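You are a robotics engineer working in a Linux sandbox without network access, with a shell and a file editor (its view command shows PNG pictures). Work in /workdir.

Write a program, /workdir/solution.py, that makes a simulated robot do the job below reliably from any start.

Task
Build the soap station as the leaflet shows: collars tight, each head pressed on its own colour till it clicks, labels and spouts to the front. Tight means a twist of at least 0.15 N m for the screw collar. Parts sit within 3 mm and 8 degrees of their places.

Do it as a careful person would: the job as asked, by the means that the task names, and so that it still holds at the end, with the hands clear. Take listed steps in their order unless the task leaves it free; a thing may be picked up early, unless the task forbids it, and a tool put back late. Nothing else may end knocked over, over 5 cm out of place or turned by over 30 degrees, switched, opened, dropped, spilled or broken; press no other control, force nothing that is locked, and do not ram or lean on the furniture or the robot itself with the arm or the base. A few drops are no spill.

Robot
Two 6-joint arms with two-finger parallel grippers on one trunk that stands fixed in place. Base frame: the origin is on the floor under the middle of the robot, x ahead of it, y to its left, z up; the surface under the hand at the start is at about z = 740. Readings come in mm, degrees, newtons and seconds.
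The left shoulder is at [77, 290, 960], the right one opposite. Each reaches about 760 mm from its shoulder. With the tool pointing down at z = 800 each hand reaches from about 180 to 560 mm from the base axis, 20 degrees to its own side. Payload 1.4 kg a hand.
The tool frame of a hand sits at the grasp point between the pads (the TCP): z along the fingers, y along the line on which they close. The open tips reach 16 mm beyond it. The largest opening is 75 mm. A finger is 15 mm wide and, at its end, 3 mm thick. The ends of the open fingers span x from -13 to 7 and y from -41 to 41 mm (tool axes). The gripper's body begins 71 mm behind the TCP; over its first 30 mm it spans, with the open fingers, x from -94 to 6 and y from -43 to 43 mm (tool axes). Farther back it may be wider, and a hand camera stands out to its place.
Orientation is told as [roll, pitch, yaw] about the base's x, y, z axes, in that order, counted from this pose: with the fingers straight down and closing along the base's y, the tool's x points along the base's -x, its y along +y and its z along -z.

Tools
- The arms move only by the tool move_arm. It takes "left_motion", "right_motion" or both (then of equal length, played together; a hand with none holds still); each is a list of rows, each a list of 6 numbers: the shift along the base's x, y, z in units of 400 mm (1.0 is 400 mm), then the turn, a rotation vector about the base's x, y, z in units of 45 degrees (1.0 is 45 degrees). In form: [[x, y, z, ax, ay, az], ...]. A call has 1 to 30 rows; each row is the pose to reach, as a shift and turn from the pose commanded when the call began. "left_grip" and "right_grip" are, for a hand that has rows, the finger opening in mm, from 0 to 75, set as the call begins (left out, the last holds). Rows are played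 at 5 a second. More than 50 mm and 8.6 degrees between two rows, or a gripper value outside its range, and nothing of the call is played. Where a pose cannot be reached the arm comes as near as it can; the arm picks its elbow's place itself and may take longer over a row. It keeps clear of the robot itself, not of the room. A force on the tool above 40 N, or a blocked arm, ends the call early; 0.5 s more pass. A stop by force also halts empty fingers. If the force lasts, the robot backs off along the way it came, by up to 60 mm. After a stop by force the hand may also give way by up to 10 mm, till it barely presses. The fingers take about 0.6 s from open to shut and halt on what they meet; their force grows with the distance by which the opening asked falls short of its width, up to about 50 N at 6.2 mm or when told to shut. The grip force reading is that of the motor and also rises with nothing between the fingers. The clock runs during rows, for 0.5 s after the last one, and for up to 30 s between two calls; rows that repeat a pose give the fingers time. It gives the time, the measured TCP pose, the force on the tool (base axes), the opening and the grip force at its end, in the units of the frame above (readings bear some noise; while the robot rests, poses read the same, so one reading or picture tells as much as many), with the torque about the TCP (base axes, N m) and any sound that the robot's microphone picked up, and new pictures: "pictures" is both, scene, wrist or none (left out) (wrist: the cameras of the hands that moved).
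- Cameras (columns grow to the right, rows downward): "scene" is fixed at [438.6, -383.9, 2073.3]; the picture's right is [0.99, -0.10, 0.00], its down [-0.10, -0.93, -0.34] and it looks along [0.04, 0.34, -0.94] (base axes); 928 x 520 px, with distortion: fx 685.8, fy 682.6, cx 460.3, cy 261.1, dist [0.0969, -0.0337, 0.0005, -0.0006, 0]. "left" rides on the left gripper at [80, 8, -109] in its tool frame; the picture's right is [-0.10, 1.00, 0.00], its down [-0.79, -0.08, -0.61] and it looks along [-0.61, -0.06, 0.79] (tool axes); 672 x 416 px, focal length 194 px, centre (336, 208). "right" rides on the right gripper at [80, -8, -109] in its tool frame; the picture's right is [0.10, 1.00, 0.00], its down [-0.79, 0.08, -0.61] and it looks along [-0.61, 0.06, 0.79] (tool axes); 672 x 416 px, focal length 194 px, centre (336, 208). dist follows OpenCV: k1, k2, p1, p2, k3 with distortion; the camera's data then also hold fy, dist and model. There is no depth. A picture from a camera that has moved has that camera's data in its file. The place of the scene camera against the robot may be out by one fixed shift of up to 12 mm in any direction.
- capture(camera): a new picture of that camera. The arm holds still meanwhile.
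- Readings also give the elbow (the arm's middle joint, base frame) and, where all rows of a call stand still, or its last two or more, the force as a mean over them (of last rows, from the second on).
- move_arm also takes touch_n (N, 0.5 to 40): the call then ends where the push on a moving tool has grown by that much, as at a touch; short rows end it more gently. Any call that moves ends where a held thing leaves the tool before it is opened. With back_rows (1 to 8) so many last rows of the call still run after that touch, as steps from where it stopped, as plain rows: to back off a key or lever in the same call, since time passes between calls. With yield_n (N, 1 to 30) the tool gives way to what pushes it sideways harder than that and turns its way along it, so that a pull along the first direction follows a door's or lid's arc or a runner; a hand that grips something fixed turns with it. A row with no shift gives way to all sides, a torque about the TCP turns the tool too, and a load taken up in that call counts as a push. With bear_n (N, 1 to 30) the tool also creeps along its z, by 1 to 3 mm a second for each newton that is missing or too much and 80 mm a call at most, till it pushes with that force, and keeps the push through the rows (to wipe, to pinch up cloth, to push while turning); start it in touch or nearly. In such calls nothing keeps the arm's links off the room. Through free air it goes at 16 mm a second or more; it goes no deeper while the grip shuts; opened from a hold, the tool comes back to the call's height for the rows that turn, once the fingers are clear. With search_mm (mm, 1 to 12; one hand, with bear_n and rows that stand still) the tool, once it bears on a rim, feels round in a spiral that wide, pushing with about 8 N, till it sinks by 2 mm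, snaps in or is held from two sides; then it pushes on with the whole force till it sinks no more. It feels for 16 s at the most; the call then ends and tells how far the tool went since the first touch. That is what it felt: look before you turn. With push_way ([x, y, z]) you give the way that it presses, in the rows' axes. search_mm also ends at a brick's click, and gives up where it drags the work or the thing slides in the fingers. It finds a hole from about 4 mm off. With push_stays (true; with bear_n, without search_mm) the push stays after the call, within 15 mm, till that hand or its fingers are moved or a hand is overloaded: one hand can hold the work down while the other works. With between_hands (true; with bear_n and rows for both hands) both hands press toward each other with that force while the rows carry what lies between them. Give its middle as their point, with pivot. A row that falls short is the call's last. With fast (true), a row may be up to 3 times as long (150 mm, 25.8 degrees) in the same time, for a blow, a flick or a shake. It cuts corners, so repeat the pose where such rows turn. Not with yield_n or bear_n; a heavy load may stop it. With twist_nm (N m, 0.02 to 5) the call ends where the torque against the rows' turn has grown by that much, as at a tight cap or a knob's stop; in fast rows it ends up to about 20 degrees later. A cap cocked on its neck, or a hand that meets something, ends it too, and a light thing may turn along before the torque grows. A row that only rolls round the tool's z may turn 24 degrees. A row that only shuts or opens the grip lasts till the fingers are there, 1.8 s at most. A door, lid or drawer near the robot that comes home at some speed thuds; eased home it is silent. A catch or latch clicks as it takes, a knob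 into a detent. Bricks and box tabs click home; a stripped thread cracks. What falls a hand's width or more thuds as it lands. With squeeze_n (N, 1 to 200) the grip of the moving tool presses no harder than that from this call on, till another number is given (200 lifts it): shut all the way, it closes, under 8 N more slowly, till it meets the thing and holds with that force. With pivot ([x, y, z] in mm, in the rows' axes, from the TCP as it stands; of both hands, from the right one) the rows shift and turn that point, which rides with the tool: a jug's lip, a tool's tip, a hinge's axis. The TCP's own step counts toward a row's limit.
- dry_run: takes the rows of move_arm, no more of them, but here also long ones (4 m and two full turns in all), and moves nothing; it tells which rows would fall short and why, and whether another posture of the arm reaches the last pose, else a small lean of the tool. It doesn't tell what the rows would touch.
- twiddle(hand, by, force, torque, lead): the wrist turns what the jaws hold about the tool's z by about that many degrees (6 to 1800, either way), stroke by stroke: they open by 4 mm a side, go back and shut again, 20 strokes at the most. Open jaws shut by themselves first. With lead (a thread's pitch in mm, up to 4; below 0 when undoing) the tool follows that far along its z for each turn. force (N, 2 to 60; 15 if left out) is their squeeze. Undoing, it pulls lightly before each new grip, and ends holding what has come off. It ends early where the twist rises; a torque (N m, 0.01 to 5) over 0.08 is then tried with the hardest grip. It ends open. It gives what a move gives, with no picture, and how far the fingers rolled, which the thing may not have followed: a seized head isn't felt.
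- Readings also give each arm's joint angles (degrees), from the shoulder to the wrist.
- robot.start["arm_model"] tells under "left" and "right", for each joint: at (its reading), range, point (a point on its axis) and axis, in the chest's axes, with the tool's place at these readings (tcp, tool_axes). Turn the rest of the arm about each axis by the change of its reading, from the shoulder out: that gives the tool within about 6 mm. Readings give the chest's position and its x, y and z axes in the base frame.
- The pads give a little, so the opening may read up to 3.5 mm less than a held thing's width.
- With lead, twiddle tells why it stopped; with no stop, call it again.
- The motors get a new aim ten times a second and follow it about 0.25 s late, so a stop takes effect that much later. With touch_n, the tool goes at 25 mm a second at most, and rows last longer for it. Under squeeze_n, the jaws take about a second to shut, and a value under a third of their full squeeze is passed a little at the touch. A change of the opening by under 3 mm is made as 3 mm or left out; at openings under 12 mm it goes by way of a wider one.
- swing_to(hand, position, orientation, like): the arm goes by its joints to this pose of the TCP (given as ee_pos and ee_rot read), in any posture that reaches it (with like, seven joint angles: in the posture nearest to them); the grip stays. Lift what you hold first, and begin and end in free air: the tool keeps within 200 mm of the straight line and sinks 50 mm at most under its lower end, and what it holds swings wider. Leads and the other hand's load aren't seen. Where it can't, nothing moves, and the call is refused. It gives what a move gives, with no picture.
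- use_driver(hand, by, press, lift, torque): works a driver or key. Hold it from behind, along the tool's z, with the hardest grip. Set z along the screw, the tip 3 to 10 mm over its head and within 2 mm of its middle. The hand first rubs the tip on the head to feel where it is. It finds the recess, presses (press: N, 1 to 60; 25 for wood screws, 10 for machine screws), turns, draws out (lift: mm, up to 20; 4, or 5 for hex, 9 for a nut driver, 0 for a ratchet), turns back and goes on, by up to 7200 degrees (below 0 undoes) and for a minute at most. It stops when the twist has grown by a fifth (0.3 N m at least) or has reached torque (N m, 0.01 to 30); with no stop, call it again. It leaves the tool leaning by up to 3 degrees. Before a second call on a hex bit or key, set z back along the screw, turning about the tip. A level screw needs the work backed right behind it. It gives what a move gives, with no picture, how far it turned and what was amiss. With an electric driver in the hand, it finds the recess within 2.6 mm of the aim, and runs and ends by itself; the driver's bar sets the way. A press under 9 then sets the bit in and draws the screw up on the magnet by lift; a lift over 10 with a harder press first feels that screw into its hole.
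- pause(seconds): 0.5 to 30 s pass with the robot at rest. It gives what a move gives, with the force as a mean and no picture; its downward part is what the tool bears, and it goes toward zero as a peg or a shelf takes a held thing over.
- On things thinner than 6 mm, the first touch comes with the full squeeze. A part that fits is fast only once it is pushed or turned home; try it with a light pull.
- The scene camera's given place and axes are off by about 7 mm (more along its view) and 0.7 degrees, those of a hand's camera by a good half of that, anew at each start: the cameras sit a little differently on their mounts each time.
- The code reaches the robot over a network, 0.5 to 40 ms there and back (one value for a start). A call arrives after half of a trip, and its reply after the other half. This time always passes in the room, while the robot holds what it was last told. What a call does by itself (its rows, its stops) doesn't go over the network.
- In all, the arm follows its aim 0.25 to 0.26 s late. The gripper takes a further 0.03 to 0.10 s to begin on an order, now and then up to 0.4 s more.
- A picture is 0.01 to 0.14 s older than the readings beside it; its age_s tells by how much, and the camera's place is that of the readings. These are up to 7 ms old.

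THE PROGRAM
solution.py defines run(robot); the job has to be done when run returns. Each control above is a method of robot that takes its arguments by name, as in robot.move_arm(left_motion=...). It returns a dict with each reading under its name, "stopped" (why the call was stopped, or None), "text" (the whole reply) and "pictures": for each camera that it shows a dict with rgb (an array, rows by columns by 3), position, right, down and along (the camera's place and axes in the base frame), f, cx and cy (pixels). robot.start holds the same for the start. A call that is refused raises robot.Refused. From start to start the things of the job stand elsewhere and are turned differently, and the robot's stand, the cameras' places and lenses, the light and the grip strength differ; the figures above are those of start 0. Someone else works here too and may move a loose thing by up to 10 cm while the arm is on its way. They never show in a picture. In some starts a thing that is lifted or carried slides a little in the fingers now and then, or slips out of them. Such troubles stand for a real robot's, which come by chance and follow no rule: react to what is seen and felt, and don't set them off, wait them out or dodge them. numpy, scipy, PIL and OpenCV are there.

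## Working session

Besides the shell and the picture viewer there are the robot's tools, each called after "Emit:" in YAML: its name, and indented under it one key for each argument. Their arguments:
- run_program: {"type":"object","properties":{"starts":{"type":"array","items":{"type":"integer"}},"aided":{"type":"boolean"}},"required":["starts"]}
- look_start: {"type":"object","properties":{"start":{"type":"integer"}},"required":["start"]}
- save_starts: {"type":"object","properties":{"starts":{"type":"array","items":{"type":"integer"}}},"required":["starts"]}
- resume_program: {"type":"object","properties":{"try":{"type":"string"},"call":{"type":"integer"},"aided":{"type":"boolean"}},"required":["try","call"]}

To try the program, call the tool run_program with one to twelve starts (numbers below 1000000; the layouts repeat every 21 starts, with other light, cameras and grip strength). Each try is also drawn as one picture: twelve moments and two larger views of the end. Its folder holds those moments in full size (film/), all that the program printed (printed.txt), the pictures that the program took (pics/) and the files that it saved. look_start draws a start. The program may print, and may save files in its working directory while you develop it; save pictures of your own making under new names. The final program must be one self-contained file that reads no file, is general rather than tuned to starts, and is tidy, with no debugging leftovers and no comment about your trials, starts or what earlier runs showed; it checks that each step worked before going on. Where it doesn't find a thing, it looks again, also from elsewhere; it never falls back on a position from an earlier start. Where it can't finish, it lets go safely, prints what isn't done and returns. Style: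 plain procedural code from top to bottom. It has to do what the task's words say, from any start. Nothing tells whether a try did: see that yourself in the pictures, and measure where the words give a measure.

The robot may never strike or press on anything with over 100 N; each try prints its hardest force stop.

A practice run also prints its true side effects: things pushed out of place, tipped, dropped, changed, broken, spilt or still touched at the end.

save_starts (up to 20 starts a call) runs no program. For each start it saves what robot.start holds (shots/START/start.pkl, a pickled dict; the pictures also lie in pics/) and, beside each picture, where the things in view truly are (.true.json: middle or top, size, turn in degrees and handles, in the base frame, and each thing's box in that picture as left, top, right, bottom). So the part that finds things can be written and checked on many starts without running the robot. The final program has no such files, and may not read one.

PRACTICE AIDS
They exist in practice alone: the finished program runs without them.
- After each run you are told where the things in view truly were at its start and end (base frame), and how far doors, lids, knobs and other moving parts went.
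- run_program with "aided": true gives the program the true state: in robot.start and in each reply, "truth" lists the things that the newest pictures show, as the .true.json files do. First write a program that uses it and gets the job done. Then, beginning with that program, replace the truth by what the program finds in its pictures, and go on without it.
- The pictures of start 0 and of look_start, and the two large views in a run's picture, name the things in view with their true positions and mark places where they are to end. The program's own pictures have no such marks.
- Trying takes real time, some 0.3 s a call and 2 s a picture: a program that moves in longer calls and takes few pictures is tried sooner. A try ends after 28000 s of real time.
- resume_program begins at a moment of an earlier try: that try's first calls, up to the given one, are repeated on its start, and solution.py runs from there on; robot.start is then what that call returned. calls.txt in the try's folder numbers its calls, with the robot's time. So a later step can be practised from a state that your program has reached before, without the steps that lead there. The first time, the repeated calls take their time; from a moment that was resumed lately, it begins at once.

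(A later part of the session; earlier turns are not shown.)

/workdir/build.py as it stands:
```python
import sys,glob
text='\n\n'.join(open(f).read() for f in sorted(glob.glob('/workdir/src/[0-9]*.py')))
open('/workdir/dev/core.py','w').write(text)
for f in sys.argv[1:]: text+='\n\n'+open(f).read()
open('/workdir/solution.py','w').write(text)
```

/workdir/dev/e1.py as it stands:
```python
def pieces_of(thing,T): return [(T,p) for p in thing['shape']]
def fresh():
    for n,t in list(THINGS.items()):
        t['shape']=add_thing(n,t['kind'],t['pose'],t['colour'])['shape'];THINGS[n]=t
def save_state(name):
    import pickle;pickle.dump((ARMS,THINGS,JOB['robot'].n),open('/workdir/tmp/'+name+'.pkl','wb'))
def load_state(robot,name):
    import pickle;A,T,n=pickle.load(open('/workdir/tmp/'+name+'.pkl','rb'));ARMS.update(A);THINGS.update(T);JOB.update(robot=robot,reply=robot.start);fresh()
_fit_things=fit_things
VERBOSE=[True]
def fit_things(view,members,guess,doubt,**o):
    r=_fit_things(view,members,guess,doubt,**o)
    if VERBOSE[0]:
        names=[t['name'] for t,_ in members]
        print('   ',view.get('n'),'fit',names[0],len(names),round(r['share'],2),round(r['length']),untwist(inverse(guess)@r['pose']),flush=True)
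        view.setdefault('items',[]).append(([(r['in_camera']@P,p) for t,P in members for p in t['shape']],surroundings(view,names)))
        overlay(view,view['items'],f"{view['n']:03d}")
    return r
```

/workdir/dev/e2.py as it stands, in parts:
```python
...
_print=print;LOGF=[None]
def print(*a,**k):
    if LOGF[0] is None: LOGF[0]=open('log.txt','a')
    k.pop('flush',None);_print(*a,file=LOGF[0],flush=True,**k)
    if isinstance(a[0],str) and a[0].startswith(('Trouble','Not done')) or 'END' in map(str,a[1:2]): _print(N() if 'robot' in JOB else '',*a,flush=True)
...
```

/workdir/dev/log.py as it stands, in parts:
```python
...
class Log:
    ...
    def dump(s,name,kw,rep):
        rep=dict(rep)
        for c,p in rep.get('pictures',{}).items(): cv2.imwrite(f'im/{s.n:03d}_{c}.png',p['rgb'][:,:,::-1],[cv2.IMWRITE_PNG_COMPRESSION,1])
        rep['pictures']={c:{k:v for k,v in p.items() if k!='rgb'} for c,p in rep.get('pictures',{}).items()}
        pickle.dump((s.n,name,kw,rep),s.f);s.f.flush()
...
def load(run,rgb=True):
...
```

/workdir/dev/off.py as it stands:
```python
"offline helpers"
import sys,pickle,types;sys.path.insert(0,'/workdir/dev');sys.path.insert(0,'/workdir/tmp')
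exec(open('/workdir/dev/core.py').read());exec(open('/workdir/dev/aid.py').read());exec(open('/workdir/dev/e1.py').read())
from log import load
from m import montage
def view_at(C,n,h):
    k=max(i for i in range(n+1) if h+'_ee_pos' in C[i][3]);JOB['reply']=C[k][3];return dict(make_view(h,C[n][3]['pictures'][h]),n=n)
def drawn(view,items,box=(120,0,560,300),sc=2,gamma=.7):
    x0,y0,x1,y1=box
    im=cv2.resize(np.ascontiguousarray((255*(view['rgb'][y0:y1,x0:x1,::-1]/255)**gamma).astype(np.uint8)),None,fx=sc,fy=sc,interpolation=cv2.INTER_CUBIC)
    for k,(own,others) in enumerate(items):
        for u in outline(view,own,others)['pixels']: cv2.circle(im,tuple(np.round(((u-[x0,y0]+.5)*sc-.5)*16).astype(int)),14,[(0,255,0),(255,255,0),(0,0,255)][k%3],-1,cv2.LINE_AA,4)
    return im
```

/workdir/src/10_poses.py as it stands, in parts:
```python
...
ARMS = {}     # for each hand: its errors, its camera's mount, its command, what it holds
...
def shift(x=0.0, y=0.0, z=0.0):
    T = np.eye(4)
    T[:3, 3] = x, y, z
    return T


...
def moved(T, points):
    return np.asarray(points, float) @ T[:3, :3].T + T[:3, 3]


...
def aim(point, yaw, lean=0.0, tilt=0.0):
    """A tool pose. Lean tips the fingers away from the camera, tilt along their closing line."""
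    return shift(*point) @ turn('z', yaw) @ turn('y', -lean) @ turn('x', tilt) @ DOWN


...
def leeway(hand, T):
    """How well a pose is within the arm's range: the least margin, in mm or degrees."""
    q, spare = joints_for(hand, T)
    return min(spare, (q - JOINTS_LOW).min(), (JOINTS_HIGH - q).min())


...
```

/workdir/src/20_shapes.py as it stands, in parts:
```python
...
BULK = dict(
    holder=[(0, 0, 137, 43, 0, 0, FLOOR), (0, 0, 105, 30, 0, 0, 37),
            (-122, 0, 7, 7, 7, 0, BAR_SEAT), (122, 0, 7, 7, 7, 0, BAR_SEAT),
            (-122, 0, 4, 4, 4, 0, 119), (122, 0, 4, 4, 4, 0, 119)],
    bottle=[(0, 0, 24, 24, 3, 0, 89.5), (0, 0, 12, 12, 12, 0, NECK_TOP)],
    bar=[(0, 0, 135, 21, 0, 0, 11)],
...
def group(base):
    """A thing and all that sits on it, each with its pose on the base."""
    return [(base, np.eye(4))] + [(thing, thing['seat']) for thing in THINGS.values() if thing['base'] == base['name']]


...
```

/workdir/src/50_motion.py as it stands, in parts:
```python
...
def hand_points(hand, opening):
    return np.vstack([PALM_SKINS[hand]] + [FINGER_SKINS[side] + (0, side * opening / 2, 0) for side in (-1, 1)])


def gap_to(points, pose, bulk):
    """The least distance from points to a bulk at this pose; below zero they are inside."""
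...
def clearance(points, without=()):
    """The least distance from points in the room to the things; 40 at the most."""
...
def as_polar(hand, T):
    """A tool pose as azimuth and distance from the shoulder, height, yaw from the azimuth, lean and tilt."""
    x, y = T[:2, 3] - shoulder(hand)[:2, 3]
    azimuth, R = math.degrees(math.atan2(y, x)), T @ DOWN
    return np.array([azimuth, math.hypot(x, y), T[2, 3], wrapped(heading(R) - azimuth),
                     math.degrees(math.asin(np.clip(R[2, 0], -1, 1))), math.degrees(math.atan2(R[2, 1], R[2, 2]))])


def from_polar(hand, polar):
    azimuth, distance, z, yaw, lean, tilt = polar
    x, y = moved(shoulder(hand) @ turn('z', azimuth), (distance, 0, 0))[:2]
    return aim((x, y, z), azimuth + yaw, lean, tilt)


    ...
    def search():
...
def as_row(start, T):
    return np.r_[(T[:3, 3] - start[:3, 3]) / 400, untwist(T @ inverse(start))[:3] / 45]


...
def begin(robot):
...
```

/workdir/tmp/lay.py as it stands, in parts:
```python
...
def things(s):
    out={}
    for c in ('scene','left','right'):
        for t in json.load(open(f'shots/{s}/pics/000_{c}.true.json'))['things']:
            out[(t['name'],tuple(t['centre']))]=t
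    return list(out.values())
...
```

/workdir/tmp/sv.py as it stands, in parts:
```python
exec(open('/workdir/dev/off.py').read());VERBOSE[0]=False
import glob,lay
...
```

```bash
cd /workdir && python - <<'E'
import sys;sys.path.insert(0,'dev')
from log import load
C=load('runs/027_start63',False)
for n in (604,605,607,608,609,610,611,630):
    print(n,C[n][1],C[n][3]['text'][:900]);print()
E
```

```text
604 move_arm time_s: 946.7
left_ee_pos: [279.5, 434.4, 995.8]
left_ee_rot: [2.8, 0.8, 25.6]
left_contact_force: [0.8, 0.0, -0.1]
left_torque: [-0.02, 0.01, -0.06]
left_opening: 43.4
left_grasp_force: 0.0
left_joint angles: [-29.1, 7.0, 0.0, 93.8, 79.9, 92.8, -3.5]
left_elbow: [104.9, 325.2, 1222.0]
right_ee_pos: [293.7, -427.1, 996.3]
right_ee_rot: [0.7, -1.1, -31.6]
right_contact_force: [3.6, -1.7, 1.3]
right_torque: [0.0, 0.0, -0.01]
right_opening: 43.7
right_grasp_force: 0.0
right_joint angles: [-29.3, 7.3, 0.0, 93.0, 78.6, 89.3, 2.3]
right_elbow: [106.9, -326.0, 1222.1]
right joints allow a turn about the tool's z of: [120.0, -120.0]
chest position: [0.0, -0.1, 960.1]
chest axes: [[1.0, 0.0, 0.0], [0.0, 1.0, 0.0], [0.0, 0.0, 1.0]]

605 move_arm time_s: 948.8
left_ee_pos: [191.4, 411.7, 842.9]
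left_ee_rot: [0.5, 30.4, 47.0]
left_contact_force: [-1.1, -1.5, 2.1]
left_torque: [0.0, 0.02, -0.01]
left_opening: 43.4
left_grasp_force: 0.1
left_joint angles: [-42.8, 27.5, 0.0, 117.5, 65.3, 88.4, 3.6]
left_elbow: [164.1, 396.1, 1194.2]
left hand out of reach, approached as far as the arm can: row 8 (row 8: the arm would meet the robot's body; short by 5.0 mm and 1.0 degrees)
right_ee_pos: [293.3, -427.0, 996.6]
right_ee_rot: [0.7, -1.1, -31.6]
right_contact_force: [1.8, 0.5, 0.7]
right_torque: [0.03, 0.01, 0.0]
right_opening: 43.7
right_grasp_force: 0.1
right_joint angles: [-29.3, 7.2, 0.0, 93.0, 78.7, 89.4, 2.3]
right_elbow: [105.9, -326.0, 1221.9]
left joints allow a turn about the tool's z of: [100.0, 0.0]
chest position: [0.0, -0.1, 960.1]
chest axes: [[1.0, 0.0, 0.0], [0.0, 1.0, 0.0], [0.0, 0.0, 1.0]]

607 move_arm time_s: 949.8
left_ee_pos: [190.9, 412.0, 842.9]
left_ee_rot: [0.6, 30.4, 47.2]
left_contact_force: [0.5, -1.3, 1.3]
left_torque: [0.02, -0.03, -0.03]
left_opening: 43.4
left_grasp_force: 0.0
left_joint angles: [-43.0, 27.5, 0.0, 117.5, 65.4, 88.4, 3.7]
left_elbow: [164.0, 397.1, 1193.9]
left hand out of reach, approached as far as the arm can: row 2 (row 2: the arm would meet the robot's body; short by 5.0 mm and 1.0 degrees)
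right_ee_pos: [293.3, -427.0, 996.6]
right_ee_rot: [0.7, -1.1, -31.6]
right_contact_force: [2.4, -0.4, -0.1]
right_torque: [0.0, 0.01, 0.01]
right_opening: 43.7
right_grasp_force: 0.1
right_joint angles: [-29.3, 7.2, 0.0, 93.0, 78.7, 89.4, 2.3]
right_elbow: [105.9, -326.0, 1221.9]
left joints allow a turn about the tool's z of: [100.0, 0.0]
chest position: [0.0, -0.1, 960.1]
chest axes: [[1.0, 0.0, 0.0], [0.0, 1.0, 0.0], [0.0, 0.0, 1.0]]

608 move_arm time_s: 950.6
left_ee_pos: [190.9, 412.0, 842.9]
left_ee_rot: [0.6, 30.5, 47.2]
left_contact_force: [-0.7, -0.5, 1.6]
left_torque: [0.02, 0.05, -0.01]
left_opening: 43.4
left_grasp_force: 0.1
left_joint angles: [-43.0, 27.5, 0.0, 117.5, 65.4, 88.4, 3.7]
left_elbow: [164.0, 397.1, 1193.9]
left hand out of reach, approached as far as the arm can: row 1 (row 1: the arm would meet the robot's body; short by 12.0 mm and 2.0 degrees)
right_ee_pos: [293.3, -427.0, 996.6]
right_ee_rot: [0.7, -1.1, -31.6]
right_contact_force: [1.1, -0.4, 0.1]
right_torque: [0.01, -0.02, 0.0]
right_opening: 43.7
right_grasp_force: 0.1
right_joint angles: [-29.3, 7.2, 0.0, 93.0, 78.7, 89.4, 2.3]
right_elbow: [105.9, -326.0, 1221.9]
left joints allow a turn about the tool's z of: [100.0, 0.0]
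chest position: [0.0, -0.1, 960.1]
chest axes: [[1.0, 0.0, 0.0], [0.0, 1.0, 0.0], [0.0, 0.0, 1.0]]

609 move_arm time_s: 951.3
left_ee_pos: [190.8, 411.8, 842.8]
left_ee_rot: [0.6, 30.5, 47.2]
left_contact_force: [0.0, -0.6, 0.9]
left_torque: [-0.03, 0.02, -0.02]
left_opening: 43.4
left_grasp_force: 0.1
left_joint angles: [-43.0, 27.5, 0.0, 117.5, 65.4, 88.4, 3.7]
left_elbow: [164.0, 397.1, 1193.9]
left hand out of reach, approached as far as the arm can: row 1 (row 1: the arm would meet the robot's body; short by 16.0 mm and 3.0 degrees)
right_ee_pos: [293.3, -427.0, 996.6]
right_ee_rot: [0.7, -1.1, -31.6]
right_contact_force: [1.8, -1.1, -0.3]
right_torque: [-0.04, 0.02, -0.02]
right_opening: 43.7
right_grasp_force: 0.1
right_joint angles: [-29.3, 7.2, 0.0, 93.0, 78.7, 89.4, 2.3]
right_elbow: [105.9, -326.0, 1221.9]
left joints allow a turn about the tool's z of: [100.0, 0.0]
chest position: [0.0, -0.1, 960.1]
chest axes: [[1.0, 0.0, 0.0], [0.0, 1.0, 0.0], [0.0, 0.0, 1.0]]

610 move_arm time_s: 952.0
left_ee_pos: [190.8, 411.7, 842.8]
left_ee_rot: [0.6, 30.5, 47.2]
left_contact_force: [-0.1, -0.6, 0.9]
left_torque: [0.02, 0.04, -0.04]
left_opening: 43.4
left_grasp_force: 0.0
left_joint angles: [-43.0, 27.5, 0.0, 117.5, 65.4, 88.4, 3.7]
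left_elbow: [164.0, 397.1, 1193.9]
left hand out of reach, approached as far as the arm can: row 1 (row 1: the arm would meet the robot's body; short by 16.0 mm and 3.0 degrees)
right_ee_pos: [293.2, -427.0, 996.6]
right_ee_rot: [0.7, -1.1, -31.6]
right_contact_force: [1.9, -0.3, -0.4]
right_torque: [0.01, 0.0, -0.02]
right_opening: 43.7
right_grasp_force: 0.1
right_joint angles: [-29.3, 7.2, 0.0, 93.0, 78.7, 89.4, 2.3]
right_elbow: [105.9, -326.0, 1221.9]
left joints allow a turn about the tool's z of: [100.0, 0.0]
chest position: [0.0, -0.1, 960.1]
chest axes: [[1.0, 0.0, 0.0], [0.0, 1.0, 0.0], [0.0, 0.0, 1.0]]

611 move_arm time_s: 952.7
left_ee_pos: [190.8, 411.7, 842.8]
left_ee_rot: [0.6, 30.5, 47.2]
left_contact_force: [-0.3, -0.4, 1.4]
left_torque: [0.03, 0.0, -0.04]
left_opening: 43.4
left_grasp_force: 0.0
left_joint angles: [-43.0, 27.5, 0.0, 117.6, 65.4, 88.4, 3.7]
left_elbow: [164.0, 397.1, 1193.9]
left hand out of reach, approached as far as the arm can: row 1 (row 1: the arm would meet the robot's body; short by 16.0 mm and 3.0 degrees)
right_ee_pos: [293.2, -427.0, 996.6]
right_ee_rot: [0.7, -1.1, -31.6]
right_contact_force: [0.5, -0.2, 0.1]
right_torque: [0.0, -0.01, -0.05]
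right_opening: 43.7
right_grasp_force: 0.0
right_joint angles: [-29.3, 7.2, 0.0, 93.0, 78.7, 89.4, 2.3]
right_elbow: [105.9, -326.0, 1221.9]
left joints allow a turn about the tool's z of: [100.0, 0.0]
chest position: [0.0, -0.1, 960.1]
chest axes: [[1.0, 0.0, 0.0], [0.0, 1.0, 0.0], [0.0, 0.0, 1.0]]

630 move_arm time_s: 973.9
left_ee_pos: [187.9, 421.2, 813.1]
left_ee_rot: [-0.4, 36.2, 31.2]
left_contact_force: [-1.3, -0.9, 1.1]
left_torque: [0.01, 0.01, -0.02]
left_opening: 43.4
left_grasp_force: 0.0
left_joint angles: [-38.4, 37.9, 0.0, 113.6, 64.4, 93.8, -5.8]
left_elbow: [203.1, 412.9, 1168.0]
left hand out of reach, approached as far as the arm can: row 2 (row 2: the arm would meet the robot's body; short by 4.0 mm and 1.0 degrees)
right_ee_pos: [293.2, -427.0, 996.6]
right_ee_rot: [0.7, -1.1, -31.6]
right_contact_force: [0.6, 0.3, -0.4]
right_torque: [0.03, -0.01, -0.02]
right_opening: 43.7
right_grasp_force: 0.1
right_joint angles: [-29.4, 7.2, 0.0, 93.0, 78.7, 89.4, 2.3]
right_elbow: [105.9, -326.0, 1221.9]
left joints allow a turn about the tool's z of: [60.0, 0.0]
chest position: [0.0, -0.1, 960.1]
chest axes: [[1.0, 0.0, 0.0], [0.0, 1.0, 0.0], [0.0, 0.0, 1.0]]
```

```bash
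cd /workdir && cat dev/m.py dev/z.py | head -60; R=runs/027_start63; python dev/m.py tmp/m.png 2 0.7 $R/ov/705.jpg $R/ov/716.jpg $R/ov/719.jpg $R/ov/721.jpg; grep -h -A3 "TRUE pump head" runs/027_start*/log.txt | grep "TRUE\|EST" | grep -B1 EST | grep -v "^--"
```

```text
#!/usr/bin/env python3
"montage: m.py out cols scale files..."
import sys,cv2,numpy as np,os
def montage(ims,cols,out,scale=1,labels=None):
    ims=[cv2.resize(i,None,fx=scale,fy=scale,interpolation=cv2.INTER_CUBIC if scale>1 else cv2.INTER_AREA) if scale!=1 else i.copy() for i in ims]
    H=max(i.shape[0] for i in ims);W=max(i.shape[1] for i in ims)
    rows=-(-len(ims)//cols);M=np.zeros((rows*H,cols*W,3),np.uint8)
    for k,i in enumerate(ims):
        if labels: cv2.putText(i,str(labels[k]),(4,18),0,.55,(0,0,255),2)
        M[k//cols*H:k//cols*H+i.shape[0],k%cols*W:k%cols*W+i.shape[1]]=i
    cv2.imwrite(out,M)
if __name__=='__main__':
    f=sys.argv[4:]
    montage([cv2.imread(x) for x in f],int(sys.argv[2]),sys.argv[1],float(sys.argv[3]),[os.path.basename(x)[:-4] for x in f])
def plot(series,title,xr,yr,size=(420,300)):
    W,H=size;im=np.full((H,W,3),255,np.uint8)
    P=lambda x,y:(int((x-xr[0])/(xr[1]-xr[0])*W),int(H-(y-yr[0])/(yr[1]-yr[0])*H))
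    for k in np.linspace(*yr,9): cv2.line(im,P(xr[0],k),P(xr[1],k),(220,220,220));cv2.putText(im,f'{k:.2f}',P(xr[0],k),0,.35,(0,0,0))
    for k in np.linspace(*xr,9): cv2.line(im,P(k,yr[0]),P(k,yr[1]),(220,220,220));cv2.putText(im,f'{k:.1f}',(P(k,0)[0],H-3),0,.35,(0,0,0))
    for xs,ys,c in series:
        for x,y in zip(xs,ys): cv2.circle(im,P(x,y),2,c,-1)
    cv2.putText(im,title,(60,18),0,.5,(0,0,0));cv2.rectangle(im,(0,0),(W-1,H-1),(0,0,0));return im
#!/usr/bin/env python3
"zoom: z.py out cols scale file:x0,y0,x1,y1 ... (with pixel ticks)"
import sys,cv2,numpy as np
from m import montage
def zoom(im,box,sc):
    x0,y0,x1,y1=box
    c=cv2.resize(im[y0:y1,x0:x1],None,fx=sc,fy=sc,interpolation=cv2.INTER_CUBIC)
    st=10 if sc>=6 else 20
    for x in range(-(-x0//st)*st,x1,st):
        X=int((x-x0+.5)*sc);cv2.line(c,(X,0),(X,6),(255,0,0));cv2.putText(c,str(x),(X-10,17),0,.35,(255,0,0))
    for y in range(-(-y0//st)*st,y1,st):
        Y=int((y-y0+.5)*sc);cv2.line(c,(0,Y),(6,Y),(255,0,0));cv2.putText(c,str(y),(7,Y+4),0,.35,(255,0,0))
    return c
if __name__=='__main__':
    ims=[]
    for a in sys.argv[4:]:
        f,b=a.split(':');g=1
        im=cv2.imread(f);b=b.split(',')
        if len(b)>4: im=(255*(im/255.)**float(b[4])).astype(np.uint8)
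        ims.append(zoom(im,[int(v) for v in b[:4]],float(sys.argv[3])))
    montage(ims,int(sys.argv[2]),sys.argv[1])
    652 TRUE pump head on holder [ -2.3 -12. ] foot 190.0 yaw -1 tilt 0
    EST orange head [ -2.    1.6 188.2] -0.3
    705 TRUE pump head on holder [-72.3 -14.7] foot 192.0 yaw -1 tilt 1
    EST purple head [-72.6   0.5 189.6] -0.6
    585 TRUE pump head on holder [ 75.8 -13.4] foot 191.0 yaw 0 tilt 1
    EST teal head [ 75.8   2.4 190.5] -0.1
    667 TRUE pump head on holder [-71.1 -11.8] foot 193.0 yaw -1 tilt 0
    EST purple head [-72.1   0.7 191.4] -0.9
    717 TRUE pump head on holder [  2.7 -13.7] foot 193.0 yaw -1 tilt 1
    EST orange head [  3.   -0.6 192.3] -0.8
    631 TRUE pump head on holder [ 77. -13.] foot 196.0 yaw 0 tilt 1
    EST teal head [ 76.9   2.1 192.4] -0.2
    678 TRUE pump head on holder [  1. -11.] foot 194.0 yaw 0 tilt 0
    EST orange head [  0.1   4.6 190.6] -0.3
    725 TRUE pump head on holder [-75. -12.] foot 194.0 yaw -1 tilt 0
    EST purple head [-75.7   2.3 191.4] -0.8
```

View /workdir/tmp/m.png

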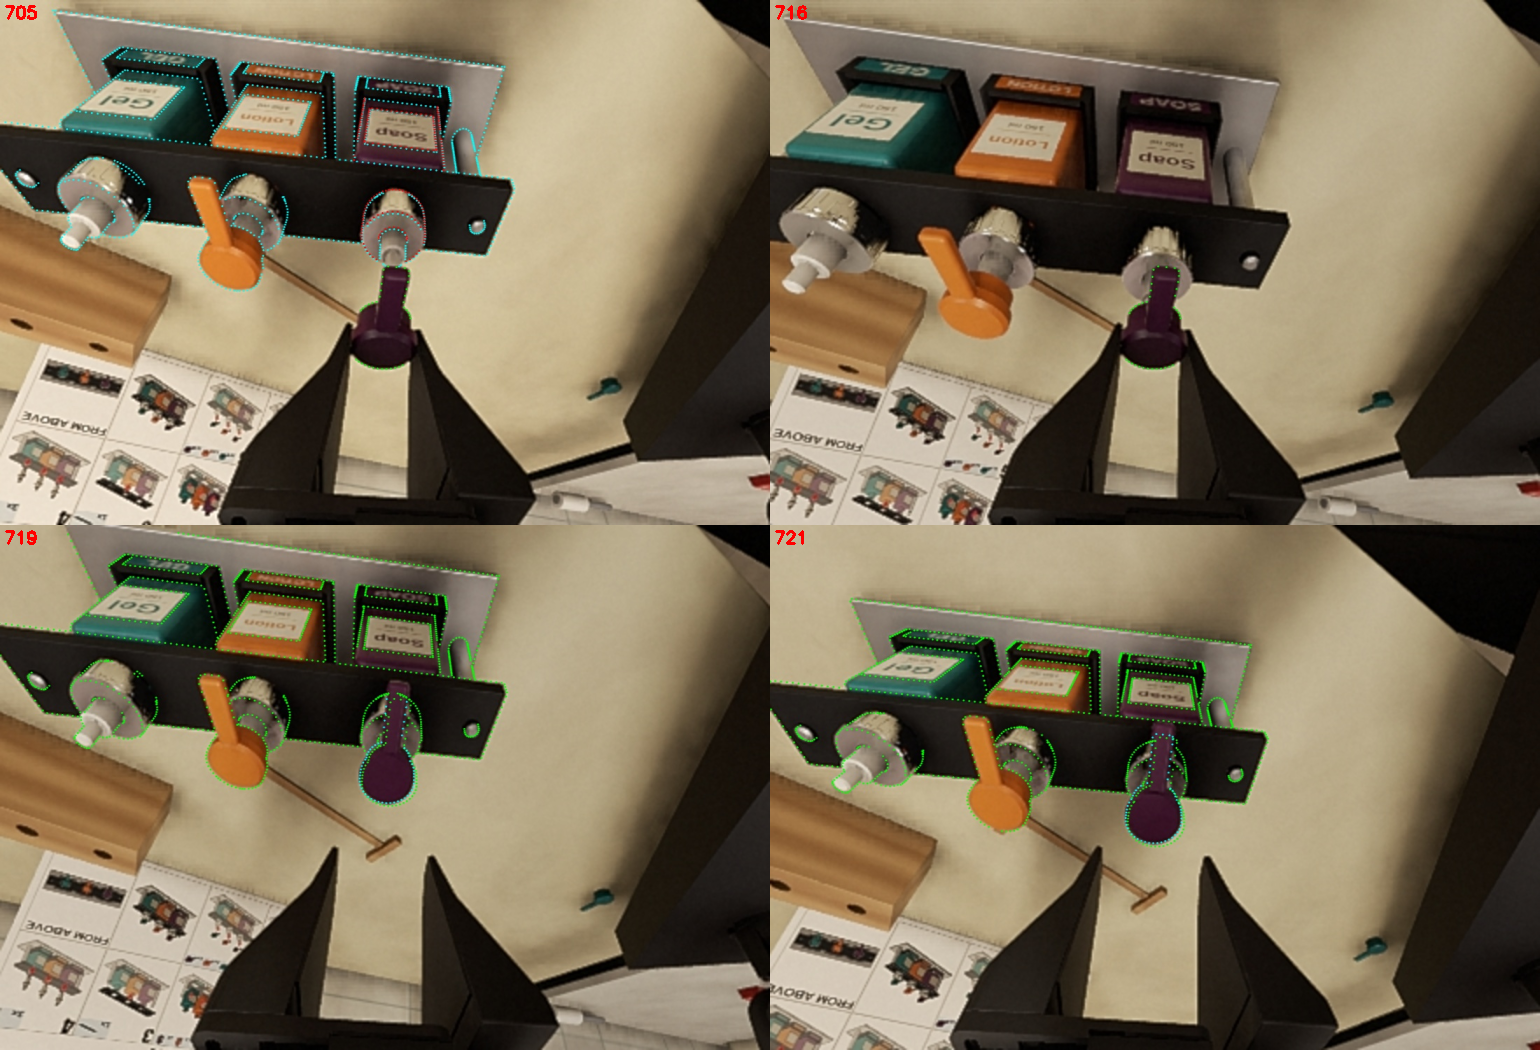

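```bash
cd /workdir && cat > tmp/x2.py <<'E'
def EXPERIMENT(robot):
    begin(robot);rng=np.random.default_rng(1);out=[];hand='left'
    while len(out)<500:
        p=(rng.uniform(130,290),rng.uniform(-100,520),rng.choice([762,762,800,830,870,920]))
        az=as_polar(hand,shift(*p))[0]
        T=aim(p,az+rng.uniform(-130,130),rng.choice([-40,-30,-20,-10,0,10,20,30,40]))
        c=clearance(moved(T,hand_points(hand,43)))
        if leeway(hand,T)<5 or not -8<c<39: continue
        a=as_polar(hand,T);up=from_polar(hand,np.r_[a[0],330,960,a[3:]]);mid=from_polar(hand,np.r_[a[0],330,a[2]+30,a[3:]])
        if leeway(hand,up)<2 or leeway(hand,mid)<2: continue
        s=as_polar(hand,ARMS[hand]['command']);u=as_polar(hand,up)
        rows=[as_row(ARMS[hand]['command'],X).tolist() for X in [from_polar(hand,s+(u-s)*k/4) for k in (1,2,3,4)]+[mid,T]]
        try: r=robot.dry_run(left_motion=rows)
        except robot.Refused as e: print('refused',e);out.append((T,c,'refused'));continue
        if len(out)<4: _print(r)
        out.append((T,c,r['text']))
    pickle.dump(out,open('dry.pkl','wb'))
E
python build.py dev/aid.py dev/e1.py dev/e2.py tmp/x2.py
```

```text
(no output)
```

Emit:
run_program:
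  starts: [1]

```text
start 1: the program ran to its end; ended at 6 s after 500 calls; force stops 0; side effects: none; picture: runs/028_start1/film.png
truly, at the start (base frame, mm): soap station holder middle [428.0, 101.0, 799.0], turned -93.0 degrees; locking bar middle [552.0, 123.0, 757.0], turned -89.0 degrees; soap bottle middle [317.0, 323.0, 799.0], turned 109.0 degrees; pump insert middle [575.0, -117.0, 808.0], turned -73.0 degrees; lotion bottle middle [609.0, 594.0, 799.0], turned -46.0 degrees; pump insert middle [593.0, -175.0, 808.0], turned -73.0 degrees; gel bottle middle [613.0, 300.0, 799.0], turned 91.0 degrees; pump insert middle [611.0, -232.0, 808.0], turned -73.0 degrees; screw collar middle [484.0, -105.0, 749.0], turned 117.0 degrees; pump head middle [431.0, 276.0, 749.0], turned -106.0 degrees; screw collar middle [402.0, -84.0, 749.0], turned -102.0 degrees; pump head middle [515.0, 342.0, 749.0], turned 110.0 degrees; screw collar middle [467.0, -248.0, 749.0], turned -60.0 degrees; pump head middle [450.0, 553.0, 749.0], turned 40.0 degrees; pump holder middle [593.0, -175.0, 790.0], turned -73.0 degrees
truly, at the end (base frame, mm): soap station holder middle [428.0, 101.0, 799.0], turned -93.0 degrees; locking bar middle [552.0, 123.0, 757.0], turned -89.0 degrees; soap bottle middle [317.0, 323.0, 799.0], turned 109.0 degrees; pump insert middle [575.0, -117.0, 808.0], turned -73.0 degrees; lotion bottle middle [609.0, 594.0, 799.0], turned -46.0 degrees; pump insert middle [593.0, -175.0, 808.0], turned -73.0 degrees; gel bottle middle [613.0, 300.0, 799.0], turned 91.0 degrees; pump insert middle [611.0, -232.0, 808.0], turned -73.0 degrees; screw collar middle [484.0, -105.0, 749.0], turned 117.0 degrees; pump head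 middle [431.0, 276.0, 749.0], turned -106.0 degrees; screw collar middle [402.0, -84.0, 749.0], turned -102.0 degrees; pump head middle [515.0, 342.0, 749.0], turned 110.0 degrees; screw collar middle [467.0, -248.0, 749.0], turned -60.0 degrees; pump head middle [450.0, 553.0, 749.0], turned 40.0 degrees; pump holder middle [593.0, -175.0, 790.0], turned -73.0 degrees
{'stopped': None, 'text': 'every row is in reach', 'every row is in reach': '', 'pictures': {}}
{'stopped': None, 'text': "left hand would fall short: row 6 (row 6: the arm would meet the robot's body; short by 9.0 mm and 0.0 degrees; no clear posture reaches the last pose from here; it does with the tool turned by [-12.0, 9.0, 0.0] degrees about the base axes)", 'left hand would fall short': "row 6 (row 6: the arm would meet the robot's body; short by 9.0 mm and 0.0 degrees; no clear posture reaches the last pose from here; it does with the tool turned by [-12.0, 9.0, 0.0] degrees about the base axes)", 'pictures': {}}
{'stopped': None, 'text': "left hand would fall short: row 6 (row 6: the arm would meet the robot's body; short by 32.0 mm and 0.0 degrees; no clear posture reaches the last pose from here)", 'left hand would fall short': "row 6 (row 6: the arm would meet the robot's body; short by 32.0 mm and 0.0 degrees; no clear posture reaches the last pose from here)", 'pictures': {}}
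{'stopped': None, 'text': 'every row is in reach', 'every row is in reach': '', 'pictures': {}}
```

```bash
cd /workdir && cat > tmp/dr.py <<'E'
exec(open('/workdir/dev/off.py').read())
st=pickle.load(open('/workdir/shots/1/start.pkl','rb'));begin(types.SimpleNamespace(start=st))
D=pickle.load(open('runs/028_start1/dry.pkl','rb'))
import re
D=[(T,c,t) for T,c,t in D if 'row 5' not in t and 'row 4' not in t and 'rows' not in t]
bad=np.array(['body' in t for T,c,t in D]);C=np.array([c for T,c,t in D])
print(len(D),bad.sum(),set(re.sub(r'[-\d.]+','#',t)[:90] for T,c,t in D))
for lo in range(-8,40,4):
    m=(C>=lo)&(C<lo+4);print(lo,m.sum(),bad[m].sum())
P=hand_points('left',43)
for T,c,t in sorted(D,key=lambda d:-d[1]):
    if 'body' in t and c>14:
        X=moved(T,P);g=[gap_to(x[None],np.eye(4),BULK['stand']) for x in X];i=np.argmin(g)
        print(round(c),T[:3,3],as_polar('left',T)[3:5],'near',P[i],X[i],re.search('short by [\d.]+',t).group(0))
E
python tmp/dr.py 2>&1 | cut -c1-200 | head -90
```

```text
/workdir/tmp/dr.py:14: SyntaxWarning: invalid escape sequence '\d'
  print(round(c),T[:3,3],as_polar('left',T)[3:5],'near',P[i],X[i],re.search('short by [\d.]+',t).group(0))
486 83 {'every row is in reach', 'left hand would fall short: row # (row #: joint # at its end (# is at the shoulder); short', 'left hand would fall short: row #, #, #, # (row #: joint # at its end (#
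-8 33 15
-4 44 13
0 27 8
4 109 18
8 36 7
12 38 1
16 41 3
20 28 2
24 25 4
28 30 4
32 33 3
36 42 5
39 [152.5 483.1 762. ] [-50.7  30. ] near [   8.  -45. -101.] [106.1 426.7 845.5] short by 22.0
38 [163.5 465.5 830. ] [ 93.7 -10. ] near [  7.5  45.5 -54. ] [140.2 426.4 884.5] short by 16.0
37 [181.6 449.4 870. ] [68.8  0. ] near [  7.5  36.8 -33.5] [153.4 424.7 903.5] short by 11.0
36 [176.9 464.4 762. ] [102.9 -10. ] near [  7.5  45.5 -71. ] [154.9 424.2 833.2] short by 32.0
36 [159.2 455.  870. ] [-83.1  40. ] near [-28. -28. -13.] [158.9 424.1 898. ] short by 21.0
36 [216.4 449.8 800. ] [71.1  0. ] near [  8.  45. -66.] [179.  423.6 866. ] short by 7.0
35 [267.4 442.3 800. ] [125.2 -30. ] near [-35.2  45.5 -59.2] [195.2 420.6 833.6] short by 24.0
35 [275.5 426.6 830. ] [119.5 -20. ] near [-40.1  45.5 -71. ] [199.1 418.3 883. ] short by 12.0
32 [155.7 501.4 800. ] [-99.9   0. ] near [-88.  -45.5 -54. ] [201.2 413.4 854. ] short by 9.0
31 [148.4 444.7 800. ] [ 63.9 -20. ] near [  73.   21. -103.] [148.7 405.3 921.8] short by 26.0
29 [169.7 462.8 830. ] [-56.8  20. ] near [-35.2 -45.5 -59.2] [181.9 417.1 897.7] short by 23.0
28 [194.9 448.8 800. ] [107.1 -30. ] near [  7.5  45.5 -54. ] [157.  416.3 850.5] short by 36.0
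27 [152.1 455.5 830. ] [109.9 -30. ] near [  7.5  45.5 -54. ] [123.5 414.6 880.5] short by 32.0
25 [262.3 476.  762. ] [-16.2  20. ] near [ 100.   -5. -131.] [138.4 413.2 850.9] short by 26.0
24 [189.4 457.2 762. ] [-59.4  20. ] near [-31.4 -45.5 -71. ] [187.6 411.5 839.5] short by 17.0
24 [217.1 515.7 762. ] [-0.7 40. ] near [  75.    3. -131.] [129.9 404.1 814.1] short by 59.0
21 [224.5 443.7 800. ] [120. -30.] near [  7.5  45.5 -58.9] [188.1 408.1 854.7] short by 39.0
21 [231.1 477.  762. ] [-20.7  30. ] near [ 100.   -5. -131.] [ 95.7 407.6 825.4] short by 29.0
18 [165.5 460.7 800. ] [-75.8   0. ] near [-40.1 -45.5 -71. ] [188.5 404.6 871. ] short by 35.0
17 [159.8 414.4 830. ] [36.4  0. ] near [  8. -27. -66.] [186.1 404.2 896. ] short by 33.0
16 [152.5 454.4 870. ] [-96.4  10. ] near [-52.7 -35.2 -29.9] [168.2 398.  908.6] short by 15.0
15 [178.9 460.6 762. ] [-39.8  30. ] near [   8.  -45. -101.] [133.8 403.3 845.5] short by 22.0
```

```bash
cd /workdir && cat >> tmp/dr.py <<'E'
print('----')
X=[moved(T,P) for T,c,t in D];res=[]
for xm,ym,z0,z1 in itertools.product(range(160,205,5),range(410,470,5),range(800,850,10),range(880,930,10)):
    pred=np.array([((x[:,0]<xm)&(x[:,1]<ym)&(x[:,2]>z0)&(x[:,2]<z1)).any() for x in X])
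    res.append(((pred!=bad).sum(),(bad&~pred).sum(),xm,ym,z0,z1))
res.sort();print(res[:8]);print(sorted(res,key=lambda r:r[0]+5*r[1])[:8])
_,_,xm,ym,z0,z1=res[0]
for (T,c,t),x,b in zip(D,X,bad):
    g=[gap_to(p[None],np.eye(4),[(0,0,xm,ym,0,z0,z1)]) for p in x];i=np.argmin(g)
    if (g[i]<0)!=b: print(b,round(g[i]),T[:3,3],as_polar('left',T)[3:5],'near',P[i],x[i],re.findall(r'short by [\d.]+',t))
E
python tmp/dr.py 2>&1 | sed -n '/----/,$p' | cut -c1-260 | head -60
```

```text
----
[(np.int64(33), np.int64(29), 160, 435, 800, 880), (np.int64(34), np.int64(21), 170, 440, 800, 880), (np.int64(34), np.int64(21), 170, 445, 810, 880), (np.int64(34), np.int64(22), 165, 445, 800, 880), (np.int64(34), np.int64(23), 165, 445, 810, 880), (np.int64
[(np.int64(39), np.int64(19), 170, 455, 800, 880), (np.int64(89), np.int64(9), 160, 455, 800, 910), (np.int64(99), np.int64(7), 165, 450, 800, 910), (np.int64(104), np.int64(6), 165, 460, 800, 910), (np.int64(35), np.int64(20), 170, 445, 800, 880), (np.int64(3
True 6 [155.7 501.4 800. ] [-99.9   0. ] near [-43.5 -45.5 -59.2] [165.  439.1 859.2] ['short by 9.0']
True 23 [136.3 227.7 920. ] [-113.8    0. ] near [ -7. -24.  17.] [120.6 247.1 903. ] ['short by 32.0']
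True 22 [153.  344.8 920. ] [-95.1 -20. ] near [ -7. -24.  17.] [130.8 335.6 901.6] ['short by 22.0']
True 2 [204.1 448.4 762. ] [-124.4  -20. ] near [  7.5 -45.5 -54. ] [161.8 428.2 815.3] ['short by 26.0']
True 22 [164.1 382.7 920. ] [107.3 -20. ] near [-7.  21.5 17. ] [151.4 365.4 901.6] ['short by 3.0']
True 18 [190.3 442.5 870. ] [-9.1 20. ] near [  7.5  21.5 -22.5] [165.4 450.2 888.5] ['short by 6.0']
True 22 [162.7 271.2 920. ] [84.4 10. ] near [ 7.5 21.5 17. ] [141.1 274.9 902. ] ['short by 21.0']
False -4 [194.2 410.7 762. ] [-33.6 -10. ] near [  73.   -5. -103.] [141.  400.2 876.1] []
True 5 [275.5 426.6 830. ] [119.5 -20. ] near [-83.3  45.5 -71. ] [163.9 438.7 868.2] ['short by 12.0']
True 46 [235.3 316.  870. ] [21.5 20. ] near [  7.5  36.8 -33.5] [202.2 340.5 898.9] ['short by 20.0']
False -23 [242.5 392.2 830. ] [118. -40.] near [-76.8  45.5 -59.2] [137.1 410.9 826. ] ['short by 15.0']
True 7 [274.8 356.1 762. ] [-50.6  40. ] near [  75.    3. -131.] [161.9 441.7 814.1] ['short by 3.0']
True 22 [159.9 308.4 920. ] [62.2 30. ] near [ 7.5 21.5 17. ] [140.8 318.6 901.5] ['short by 36.0']
True 22 [144.3 216.4 920. ] [-87.8  10. ] near [  7.5 -24.   17. ] [129.6 235.9 902. ] ['short by 8.0']
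True 22 [156.2 250.6 920. ] [46.9 30. ] near [ 7.5 21.5 17. ] [150.8 271.5 901.5] ['short by 21.0']
True 2 [264.6 114.2 762. ] [-6.2 40. ] near [ 100.   -5. -131.] [154.3 231.3 798.1] ['short by 8.0']
True 18 [286.4 -17.1 830. ] [-75.3 -20. ] near [ -94.  -45. -101.] [173.2 -82.8 892.8] ['short by 23.0']
True 22 [138.8 236.7 920. ] [-102.6  -10. ] near [ -7. -24.  17.] [120.8 253.  902. ] ['short by 27.0']
True 2 [236.4 352.4 800. ] [ 91.3 -20. ] near [-83.3  45.5 -71. ] [161.7 436.2 838.2] ['short by 19.0']
True 7 [193.2 444.1 870. ] [-122.    0.] near [ -1.4 -27.5  -9.2] [167.  435.6 879.2] ['short by 12.0']
False -10 [220.6 384.8 870. ] [105.9 -30. ] near [-56.2  36.2 -32.3] [149.6 406.6 869.8] []
True 4 [237.1 367.7 800. ] [92.5 10. ] near [-94.  45. -66.] [163.6 424.3 881.3] ['short by 4.0']
True 12 [216.4 449.8 800. ] [71.1  0. ] near [ -9.8  45.5 -71. ] [171.  439.6 871. ] ['short by 7.0']
True 22 [145.4 207.9 920. ] [-107.8  -40. ] near [ -7. -24.  17.] [140.3 232.  902.5] ['short by 6.0']
True 28 [262.7 -11.1 762. ] [-68.3  20. ] near [-94. -45. -66.] [188.  -38.9 856.2] ['short by 29.0']
False -1 [254.8 358.3 830. ] [109.9 -10. ] near [-94.  45. -66.] [156.7 415.1 878.7] []
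True 22 [142.4 340.5 920. ] [20.8 10. ] near [  7.5 -24.   17. ] [156.9 320.9 902. ] ['short by 46.0']
True 22 [170.2 351.3 920. ] [-68.7  30. ] near [  7.5 -24.   17. ] [155.1 332.6 901.5] ['short by 16.0']
True 22 [154.4 375.1 920. ] [-63.3  10. ] near [  7.5 -24.   17. ] [140.3 355.2 902. ] ['short by 8.0']
True 22 [144.1 413.5 920. ] [116. -20.] near [ -7.  -21.5  17. ] [147.3 434.8 901.6] ['short by 4.0']
True 23 [163.5 324.5 920. ] [78.4  0. ] near [-7.  21.5 17. ] [141.8 330.9 903. ] ['short by 21.0']
True 28 [198.7 311.6 920. ] [-66.5  30. ] near [  7.5 -24.   17. ] [178.6 298.5 901.5] ['short by 3.0']
True 37 [211.7 294.  870. ] [-13.1   0. ] near [  7.5 -28.  -13. ] [197. 269. 883.] ['short by 4.0']
```

```bash
cd /workdir && cat tmp/lay.py | head -30; cat > tmp/l2.py <<'E'
import sys;sys.path.insert(0,'/workdir/tmp')
import lay,numpy as np
for s in range(21):
    ts=lay.things(s)+(lay.things(s+21) if s+21<40 else [])
    out={(t['name'],round(t['centre'][0],-1),round(t['centre'][1],-1)) for t in ts if t['centre'][0]<290}
    print(s,sorted(out))
E
python tmp/l2.py
```

```text
import pickle,cv2,numpy as np,json
def things(s):
    out={}
    for c in ('scene','left','right'):
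        for t in json.load(open(f'shots/{s}/pics/000_{c}.true.json'))['things']:
            out[(t['name'],tuple(t['centre']))]=t
    return list(out.values())
if __name__=='__main__':
  ims=[]
  names=set()
  for s in range(21):
    im=np.full((330,440,3),255,np.uint8)
    P=lambda x,y:(int(220-y*0.3),int(310-x*0.3))
    for y in(300,-300):
        cv2.circle(im,P(60,y),4,(0,0,0),-1)
        cv2.circle(im,P(60,y),int(550*.3),(200,200,200),1)
    T=things(s)+things(s+21 if s+21<40 else s)
    for t in T:
        names.add(t['name'])
        c=t['centre'];sz=t['size'];a=np.radians(t['yaw'])
        R=np.array([[np.cos(a),-np.sin(a)],[np.sin(a),np.cos(a)]])
        pts=[P(*(c[:2]+R@np.array([i*sz[0]/2,j*sz[1]/2]))) for i,j in((1,1),(1,-1),(-1,-1),(-1,1))]
        col={'soap bottle':(150,0,150),'lotion bottle':(0,120,255),'gel bottle':(150,150,0),'pump head':(0,0,255),'screw collar':(0,160,0),'soap station holder':(255,0,0)}.get(t['name'],(0,0,0))
        cv2.polylines(im,[np.array(pts)],True,col,1)
        cv2.line(im,P(*c[:2]),P(*(c[:2]+R@np.array([0,-45]))),col,1)
    cv2.putText(im,str(s),(10,30),0,1,(0,0,255),2)
    ims.append(im)
    h=[t for t in T if t['name']=='soap station holder'][0]
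    b=[t for t in T if t['name']=='locking bar'][0]
    print(s,h['centre'],h['yaw'],b['centre'],b['yaw'],[t['centre'][:2] for t in things(s) if t['name']=='pump insert'], set(t['foot_top_z'][0] for t in T))
0 [('pump head', 180.0, 410.0), ('pump head', 200.0, 200.0), ('soap bottle', 260.0, 40.0)]
1 []
2 []
3 [('gel bottle', 240.0, 220.0)]
4 [('screw collar', 260.0, -260.0)]
5 [('lotion bottle', 280.0, 180.0)]
6 []
7 []
8 []
9 []
10 []
11 []
12 []
13 []
14 []
15 []
16 [('lotion bottle', 250.0, -160.0), ('screw collar', 270.0, -550.0)]
17 []
18 [('pump head', 220.0, 290.0), ('pump head', 270.0, 240.0), ('soap bottle', 270.0, 100.0)]
19 [('pump head', 240.0, 440.0)]
20 [('soap bottle', 270.0, 250.0)]
```

```bash
cd /workdir && for s in 68 77 73; do echo == $s; awk '/take (left|right) bar/{p=1} /take (left|right) insert/{p=0} p' runs/027_start$s/log.txt | grep -v "^      " | cut -c1-150 | head -60; done
```

```text
== 68
130 take left bar w54.5 [-20.3 611.6 764.3 -43.9  45.    0. ] in thing [-155.4   45.     0. ]
    133 TRUE locking bar on holder [ 21.2 126.2] foot 12.0 yaw -10 tilt 0
133 take_stock 
    133 fit bar 1 0.7 175 [-0.1  0.3 -0.2  3.8  0.3  0.8]
    139 TRUE locking bar on holder [ 21.2 126.2] foot 12.0 yaw -10 tilt 0
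    139 fit bar 1 0.71 96 [-0.1 -0.   0.   0.1  0.   0.5]
    142 TRUE locking bar on holder [ 19.7 123.4] foot 49.0 yaw 15 tilt 0
    142 fit bar 1 0.1 122 [-1.9 -0.6 -2.2  0.2 -0.3 -8.4]
142 line_up [-25.7 493.2 854.8 -29.3  45.4  -0. ]
    145 TRUE locking bar on holder [-1.5 37.8] foot 141.0 yaw 26 tilt 1
    145 fit bar 1 0.17 82 [ 4.7 -0.8  2.  -0.1  0.5 -2.1]
    145 fit holder 4 0.09 244 [ 0.1  0.1 -0.  -0.4 -0.1 -0.3]
    145 fit holder 4 0.09 226 [ 0.3  1.   0.8 -0.6 -0.9  0.7]
Trouble: the holder is no longer where it was
145 state 246 s cpu 41
145 set_down 
    147 TRUE locking bar on holder [ 18.9 124.6] foot 40.0 yaw 15 tilt 7
    147 fit bar 1 0.39 88 [-2.4 -0.3  1.5  0.1 -0.2 -0.5]
147 lower 
156 let_go 
158 search holder
166 make_sure_of_front holder
166 take left bar w42.0 [-22.1 619.4 766.2 -67.5  45.3  14.3] in thing [179.6  45.   14. ]
    168 TRUE locking bar on holder [ 22.4 127. ] foot 12.0 yaw 13 tilt 0
168 take_stock 
Trouble: the bar is no longer where it was
168 state 289 s cpu 49
168 search bar
172 take left bar w42.0 [-20.4 612.4 764.3 -46.   45.    0. ] in thing [-180.   45.    0.]
    174 TRUE locking bar on holder [ 22.4 127. ] foot 12.0 yaw 13 tilt 0
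174 take_stock 
    174 fit bar 1 0.68 153 [-0.1  0.4  0.1  3.2 -2.   0.4]
    180 TRUE locking bar on holder [ 22.4 127. ] foot 12.0 yaw 13 tilt 0
    180 fit bar 1 0.9 68 [-0.2  0.1  0.1  0.2 -1.   2. ]
    186 TRUE locking bar on holder [ 22.4 127. ] foot 12.0 yaw 13 tilt 0
    186 fit bar 1 0.78 89 [-0.  -0.   0.1 -0.   0.5 -1.2]
    189 TRUE locking bar on holder [ 21.2 126.2] foot 48.0 yaw 13 tilt 1
    189 fit bar 1 0.65 80 [ 0.6  0.2 -0.  -0.   0.3  0.4]
189 line_up [-25.5 494.5 855.4 -54.9  45.    0.9]
    192 TRUE locking bar on holder [-0.1 39.6] foot 139.0 yaw 0 tilt 1
    192 fit bar 1 0.78 78 [-0.1 -0.2  0.1  0.2 -0.  -0.3]
    192 fit holder 4 0.65 9 [ 0.1 -0.1 -0.1 -1.   0.4 -1.1]
    EST bar [ -2.   40.  143.8] -179.4
    194 TRUE locking bar on holder [ -2.2 -41.2] foot 138.0 yaw 0 tilt 1
    194 fit bar 1 0.79 76 [-0.3  0.1  0.  -0.  -0.1  0.1]
    194 fit holder 4 0.54 85 [ 0.  -0.4 -0.1  1.2 -0.6  0.7]
    EST bar [ -2.  -41.4 140.7] -179.9
195 lower 
    208 TRUE locking bar on holder [ 1.  -0.2] foot 110.0 yaw -1 tilt 0
    208 fit bar 1 0.82 63 [ 0.3 -0.1 -0.1  0.1  0.1 -0.2]
208 let_go 
210 state 349 s cpu 54
210 check 
    211 TRUE locking bar on holder [ 1.  -0.2] foot 103.0 yaw 0 tilt 0
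    211 fit holder 5 0.52 237 [-0.7 -0.4  0.1 -2.8 -1.3 -0.1]
    211 fit bar 1 0.8 105 [-0.8 -0.1 -0.2 -2.  -0.4  0.8]
211 state 349 s cpu 54
== 77
164 take left bar w54.5 [-13.8 575.9 764.3 -61.7  45.    0. ] in thing [-155.4   45.     0. ]
    166 TRUE locking bar on holder [  43. -193.] foot 12.0 yaw 170 tilt 0
166 take_stock 
    166 fit bar 1 0.66 172 [-0.1  0.3 -0.1 -0.3 -2.4  0.5]
    172 TRUE locking bar on holder [  43. -193.] foot 12.0 yaw 170 tilt 0
    172 fit bar 1 0.71 101 [-0.1  0.   0.1  0.3 -0.1  0.2]
    175 TRUE locking bar on holder [  42. -191.] foot 58.0 yaw -165 tilt 1
    175 fit bar 1 0.04 77 [-3.2  1.2  0.2 -0.1 -0.3  5.8]
175 line_up [-26.4 408.9 852.6 -37.9  44.9  -0.6]
    178 TRUE locking bar on holder [  0. -39.] foot 144.0 yaw -154 tilt 1
    178 fit bar 1 0.11 78 [-2.6  2.5 -4.5 -0.2 -0.3  3.1]
    178 fit holder 4 0.03 229 [ 0.1 -0.1 -0.1  0.5  1.  -1. ]
    178 fit holder 4 0.03 233 [ 1.2  2.4  0.  -9.3  3.5  6.4]
Trouble: the holder is no longer where it was
178 state 291 s cpu 51
178 set_down 
    180 TRUE locking bar on holder [  44. -190.] foot 51.0 yaw -164 tilt 2
    180 fit bar 1 0.06 121 [-6.7 -0.8  0.1  0.2 -0.4 -6.8]
180 lower 
190 let_go 
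192 search holder
236 make_sure_of_front holder
236 take left bar w42.0 [-14.1 579.  768.2 -86.5  15.3  14.2] in thing [179.6  15.   14. ]
    238 TRUE locking bar on holder [  41. -193.] foot 12.0 yaw -165 tilt 0
238 take_stock 
Trouble: the bar is no longer where it was
238 state 390 s cpu 63
238 search bar
242 take left bar w42.0 [-14.  567.2 765.  -60.8  38.    0. ] in thing [-180.   38.    0.]
    244 TRUE locking bar on holder [  41. -193.] foot 12.0 yaw -165 tilt 0
244 take_stock 
    244 fit bar 1 0.59 178 [ -0.1   0.1   0.2  -4.9 -11.2   0. ]
    250 TRUE locking bar on holder [  41. -193.] foot 12.0 yaw -165 tilt 0
    250 fit bar 1 0.56 126 [-0.1  0.2 -0.  -0.6 -1.4  1.8]
    253 TRUE locking bar on holder [  41. -193.] foot 58.0 yaw -165 tilt 1
    253 fit bar 1 0.92 113 [-0.3 -0.2  0.1 -0.4  0.6  2.5]
253 line_up [-25.9 409.5 850.7 -63.9  37.8  -0.3]
    256 TRUE locking bar on holder [  0. -39.] foot 141.0 yaw -180 tilt 1
    256 fit bar 1 0.82 109 [-0.1 -0.  -0.   0.   0.  -0. ]
    256 fit holder 4 0.63 81 [-0.   0.2  0.2  1.9 -1.3 -0.4]
    EST bar [ -0.8 -39.  142.2] 0.1
    258 TRUE locking bar on holder [ 4. 40.] foot 142.0 yaw -180 tilt 1
    258 fit bar 1 0.86 107 [ 0.2  0.  -0.  -0.   0.   0. ]
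    258 fit holder 4 0.49 113 [-0.2  0.2 -0.2 -0.7  1.5 -0.2]
    EST bar [  2.1  38.8 142.9] 0.1
259 lower 
    272 TRUE locking bar on holder [0. 0.] foot 110.0 yaw -180 tilt 1
    272 fit bar 1 0.7 79 [-0.6 -0.2  0.  -0.4 -0.  -0.1]
272 let_go 
274 state 446 s cpu 70
274 check 
    275 TRUE locking bar on holder [0. 0.] foot 103.0 yaw -180 tilt 0
    275 fit holder 5 0.48 319 [-0.3  0.4  0.1  2.2 -1.4  0.5]
    275 fit bar 1 0.6 126 [-0.3 -0.7 -0.1 -0.2 -0.7  1.5]
275 state 446 s cpu 70
== 73
175 take left bar w54.5 [-25.4 606.7 764.3 -43.   45.    0. ] in thing [-155.4   45.     0. ]
    177 TRUE locking bar on holder [ 32.1 145. ] foot 12.0 yaw -5 tilt 0
177 take_stock 
    177 fit bar 1 0.64 165 [-0.1  0.4 -0.2 -2.3 -1.6  1.8]
    183 TRUE locking bar on holder [ 32.1 145. ] foot 12.0 yaw -5 tilt 0
    183 fit bar 1 0.77 55 [ 0.   0.  -0.   0.1 -0.1  0.5]
    186 TRUE locking bar on holder [ 36.  143.8] foot 47.0 yaw 20 tilt 1
    186 fit bar 1 0.12 74 [-0.1 -0.7  7.7 -0.3 -0.   5.7]
186 line_up [-30.1 465.8 856.4 -33.3  45.4  -0.1]
    189 TRUE locking bar on holder [ 1.4 39. ] foot 141.0 yaw 26 tilt 1
    189 fit bar 1 0.07 82 [-2.   1.   1.9 -0.2 -0.3  3.2]
    189 fit holder 4 0.07 254 [ 0.3 -0.  -0.1  0.9  1.4  0.3]
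    189 fit holder 4 0.07 231 [0.8 1.2 0.3 0.7 2.1 1.6]
Trouble: the holder is no longer where it was
189 state 305 s cpu 50
189 set_down 
    191 TRUE locking bar on holder [ 37.  143.8] foot 40.0 yaw 20 tilt 7
    191 fit bar 1 0.08 93 [ 1.9 -1.2 -0.   0.2  0.3 -2.2]
191 lower 
200 let_go 
202 search holder
Not done: the holder is nowhere to be seen, and the steps after it are left
273 END 456 s; fitted 3
```

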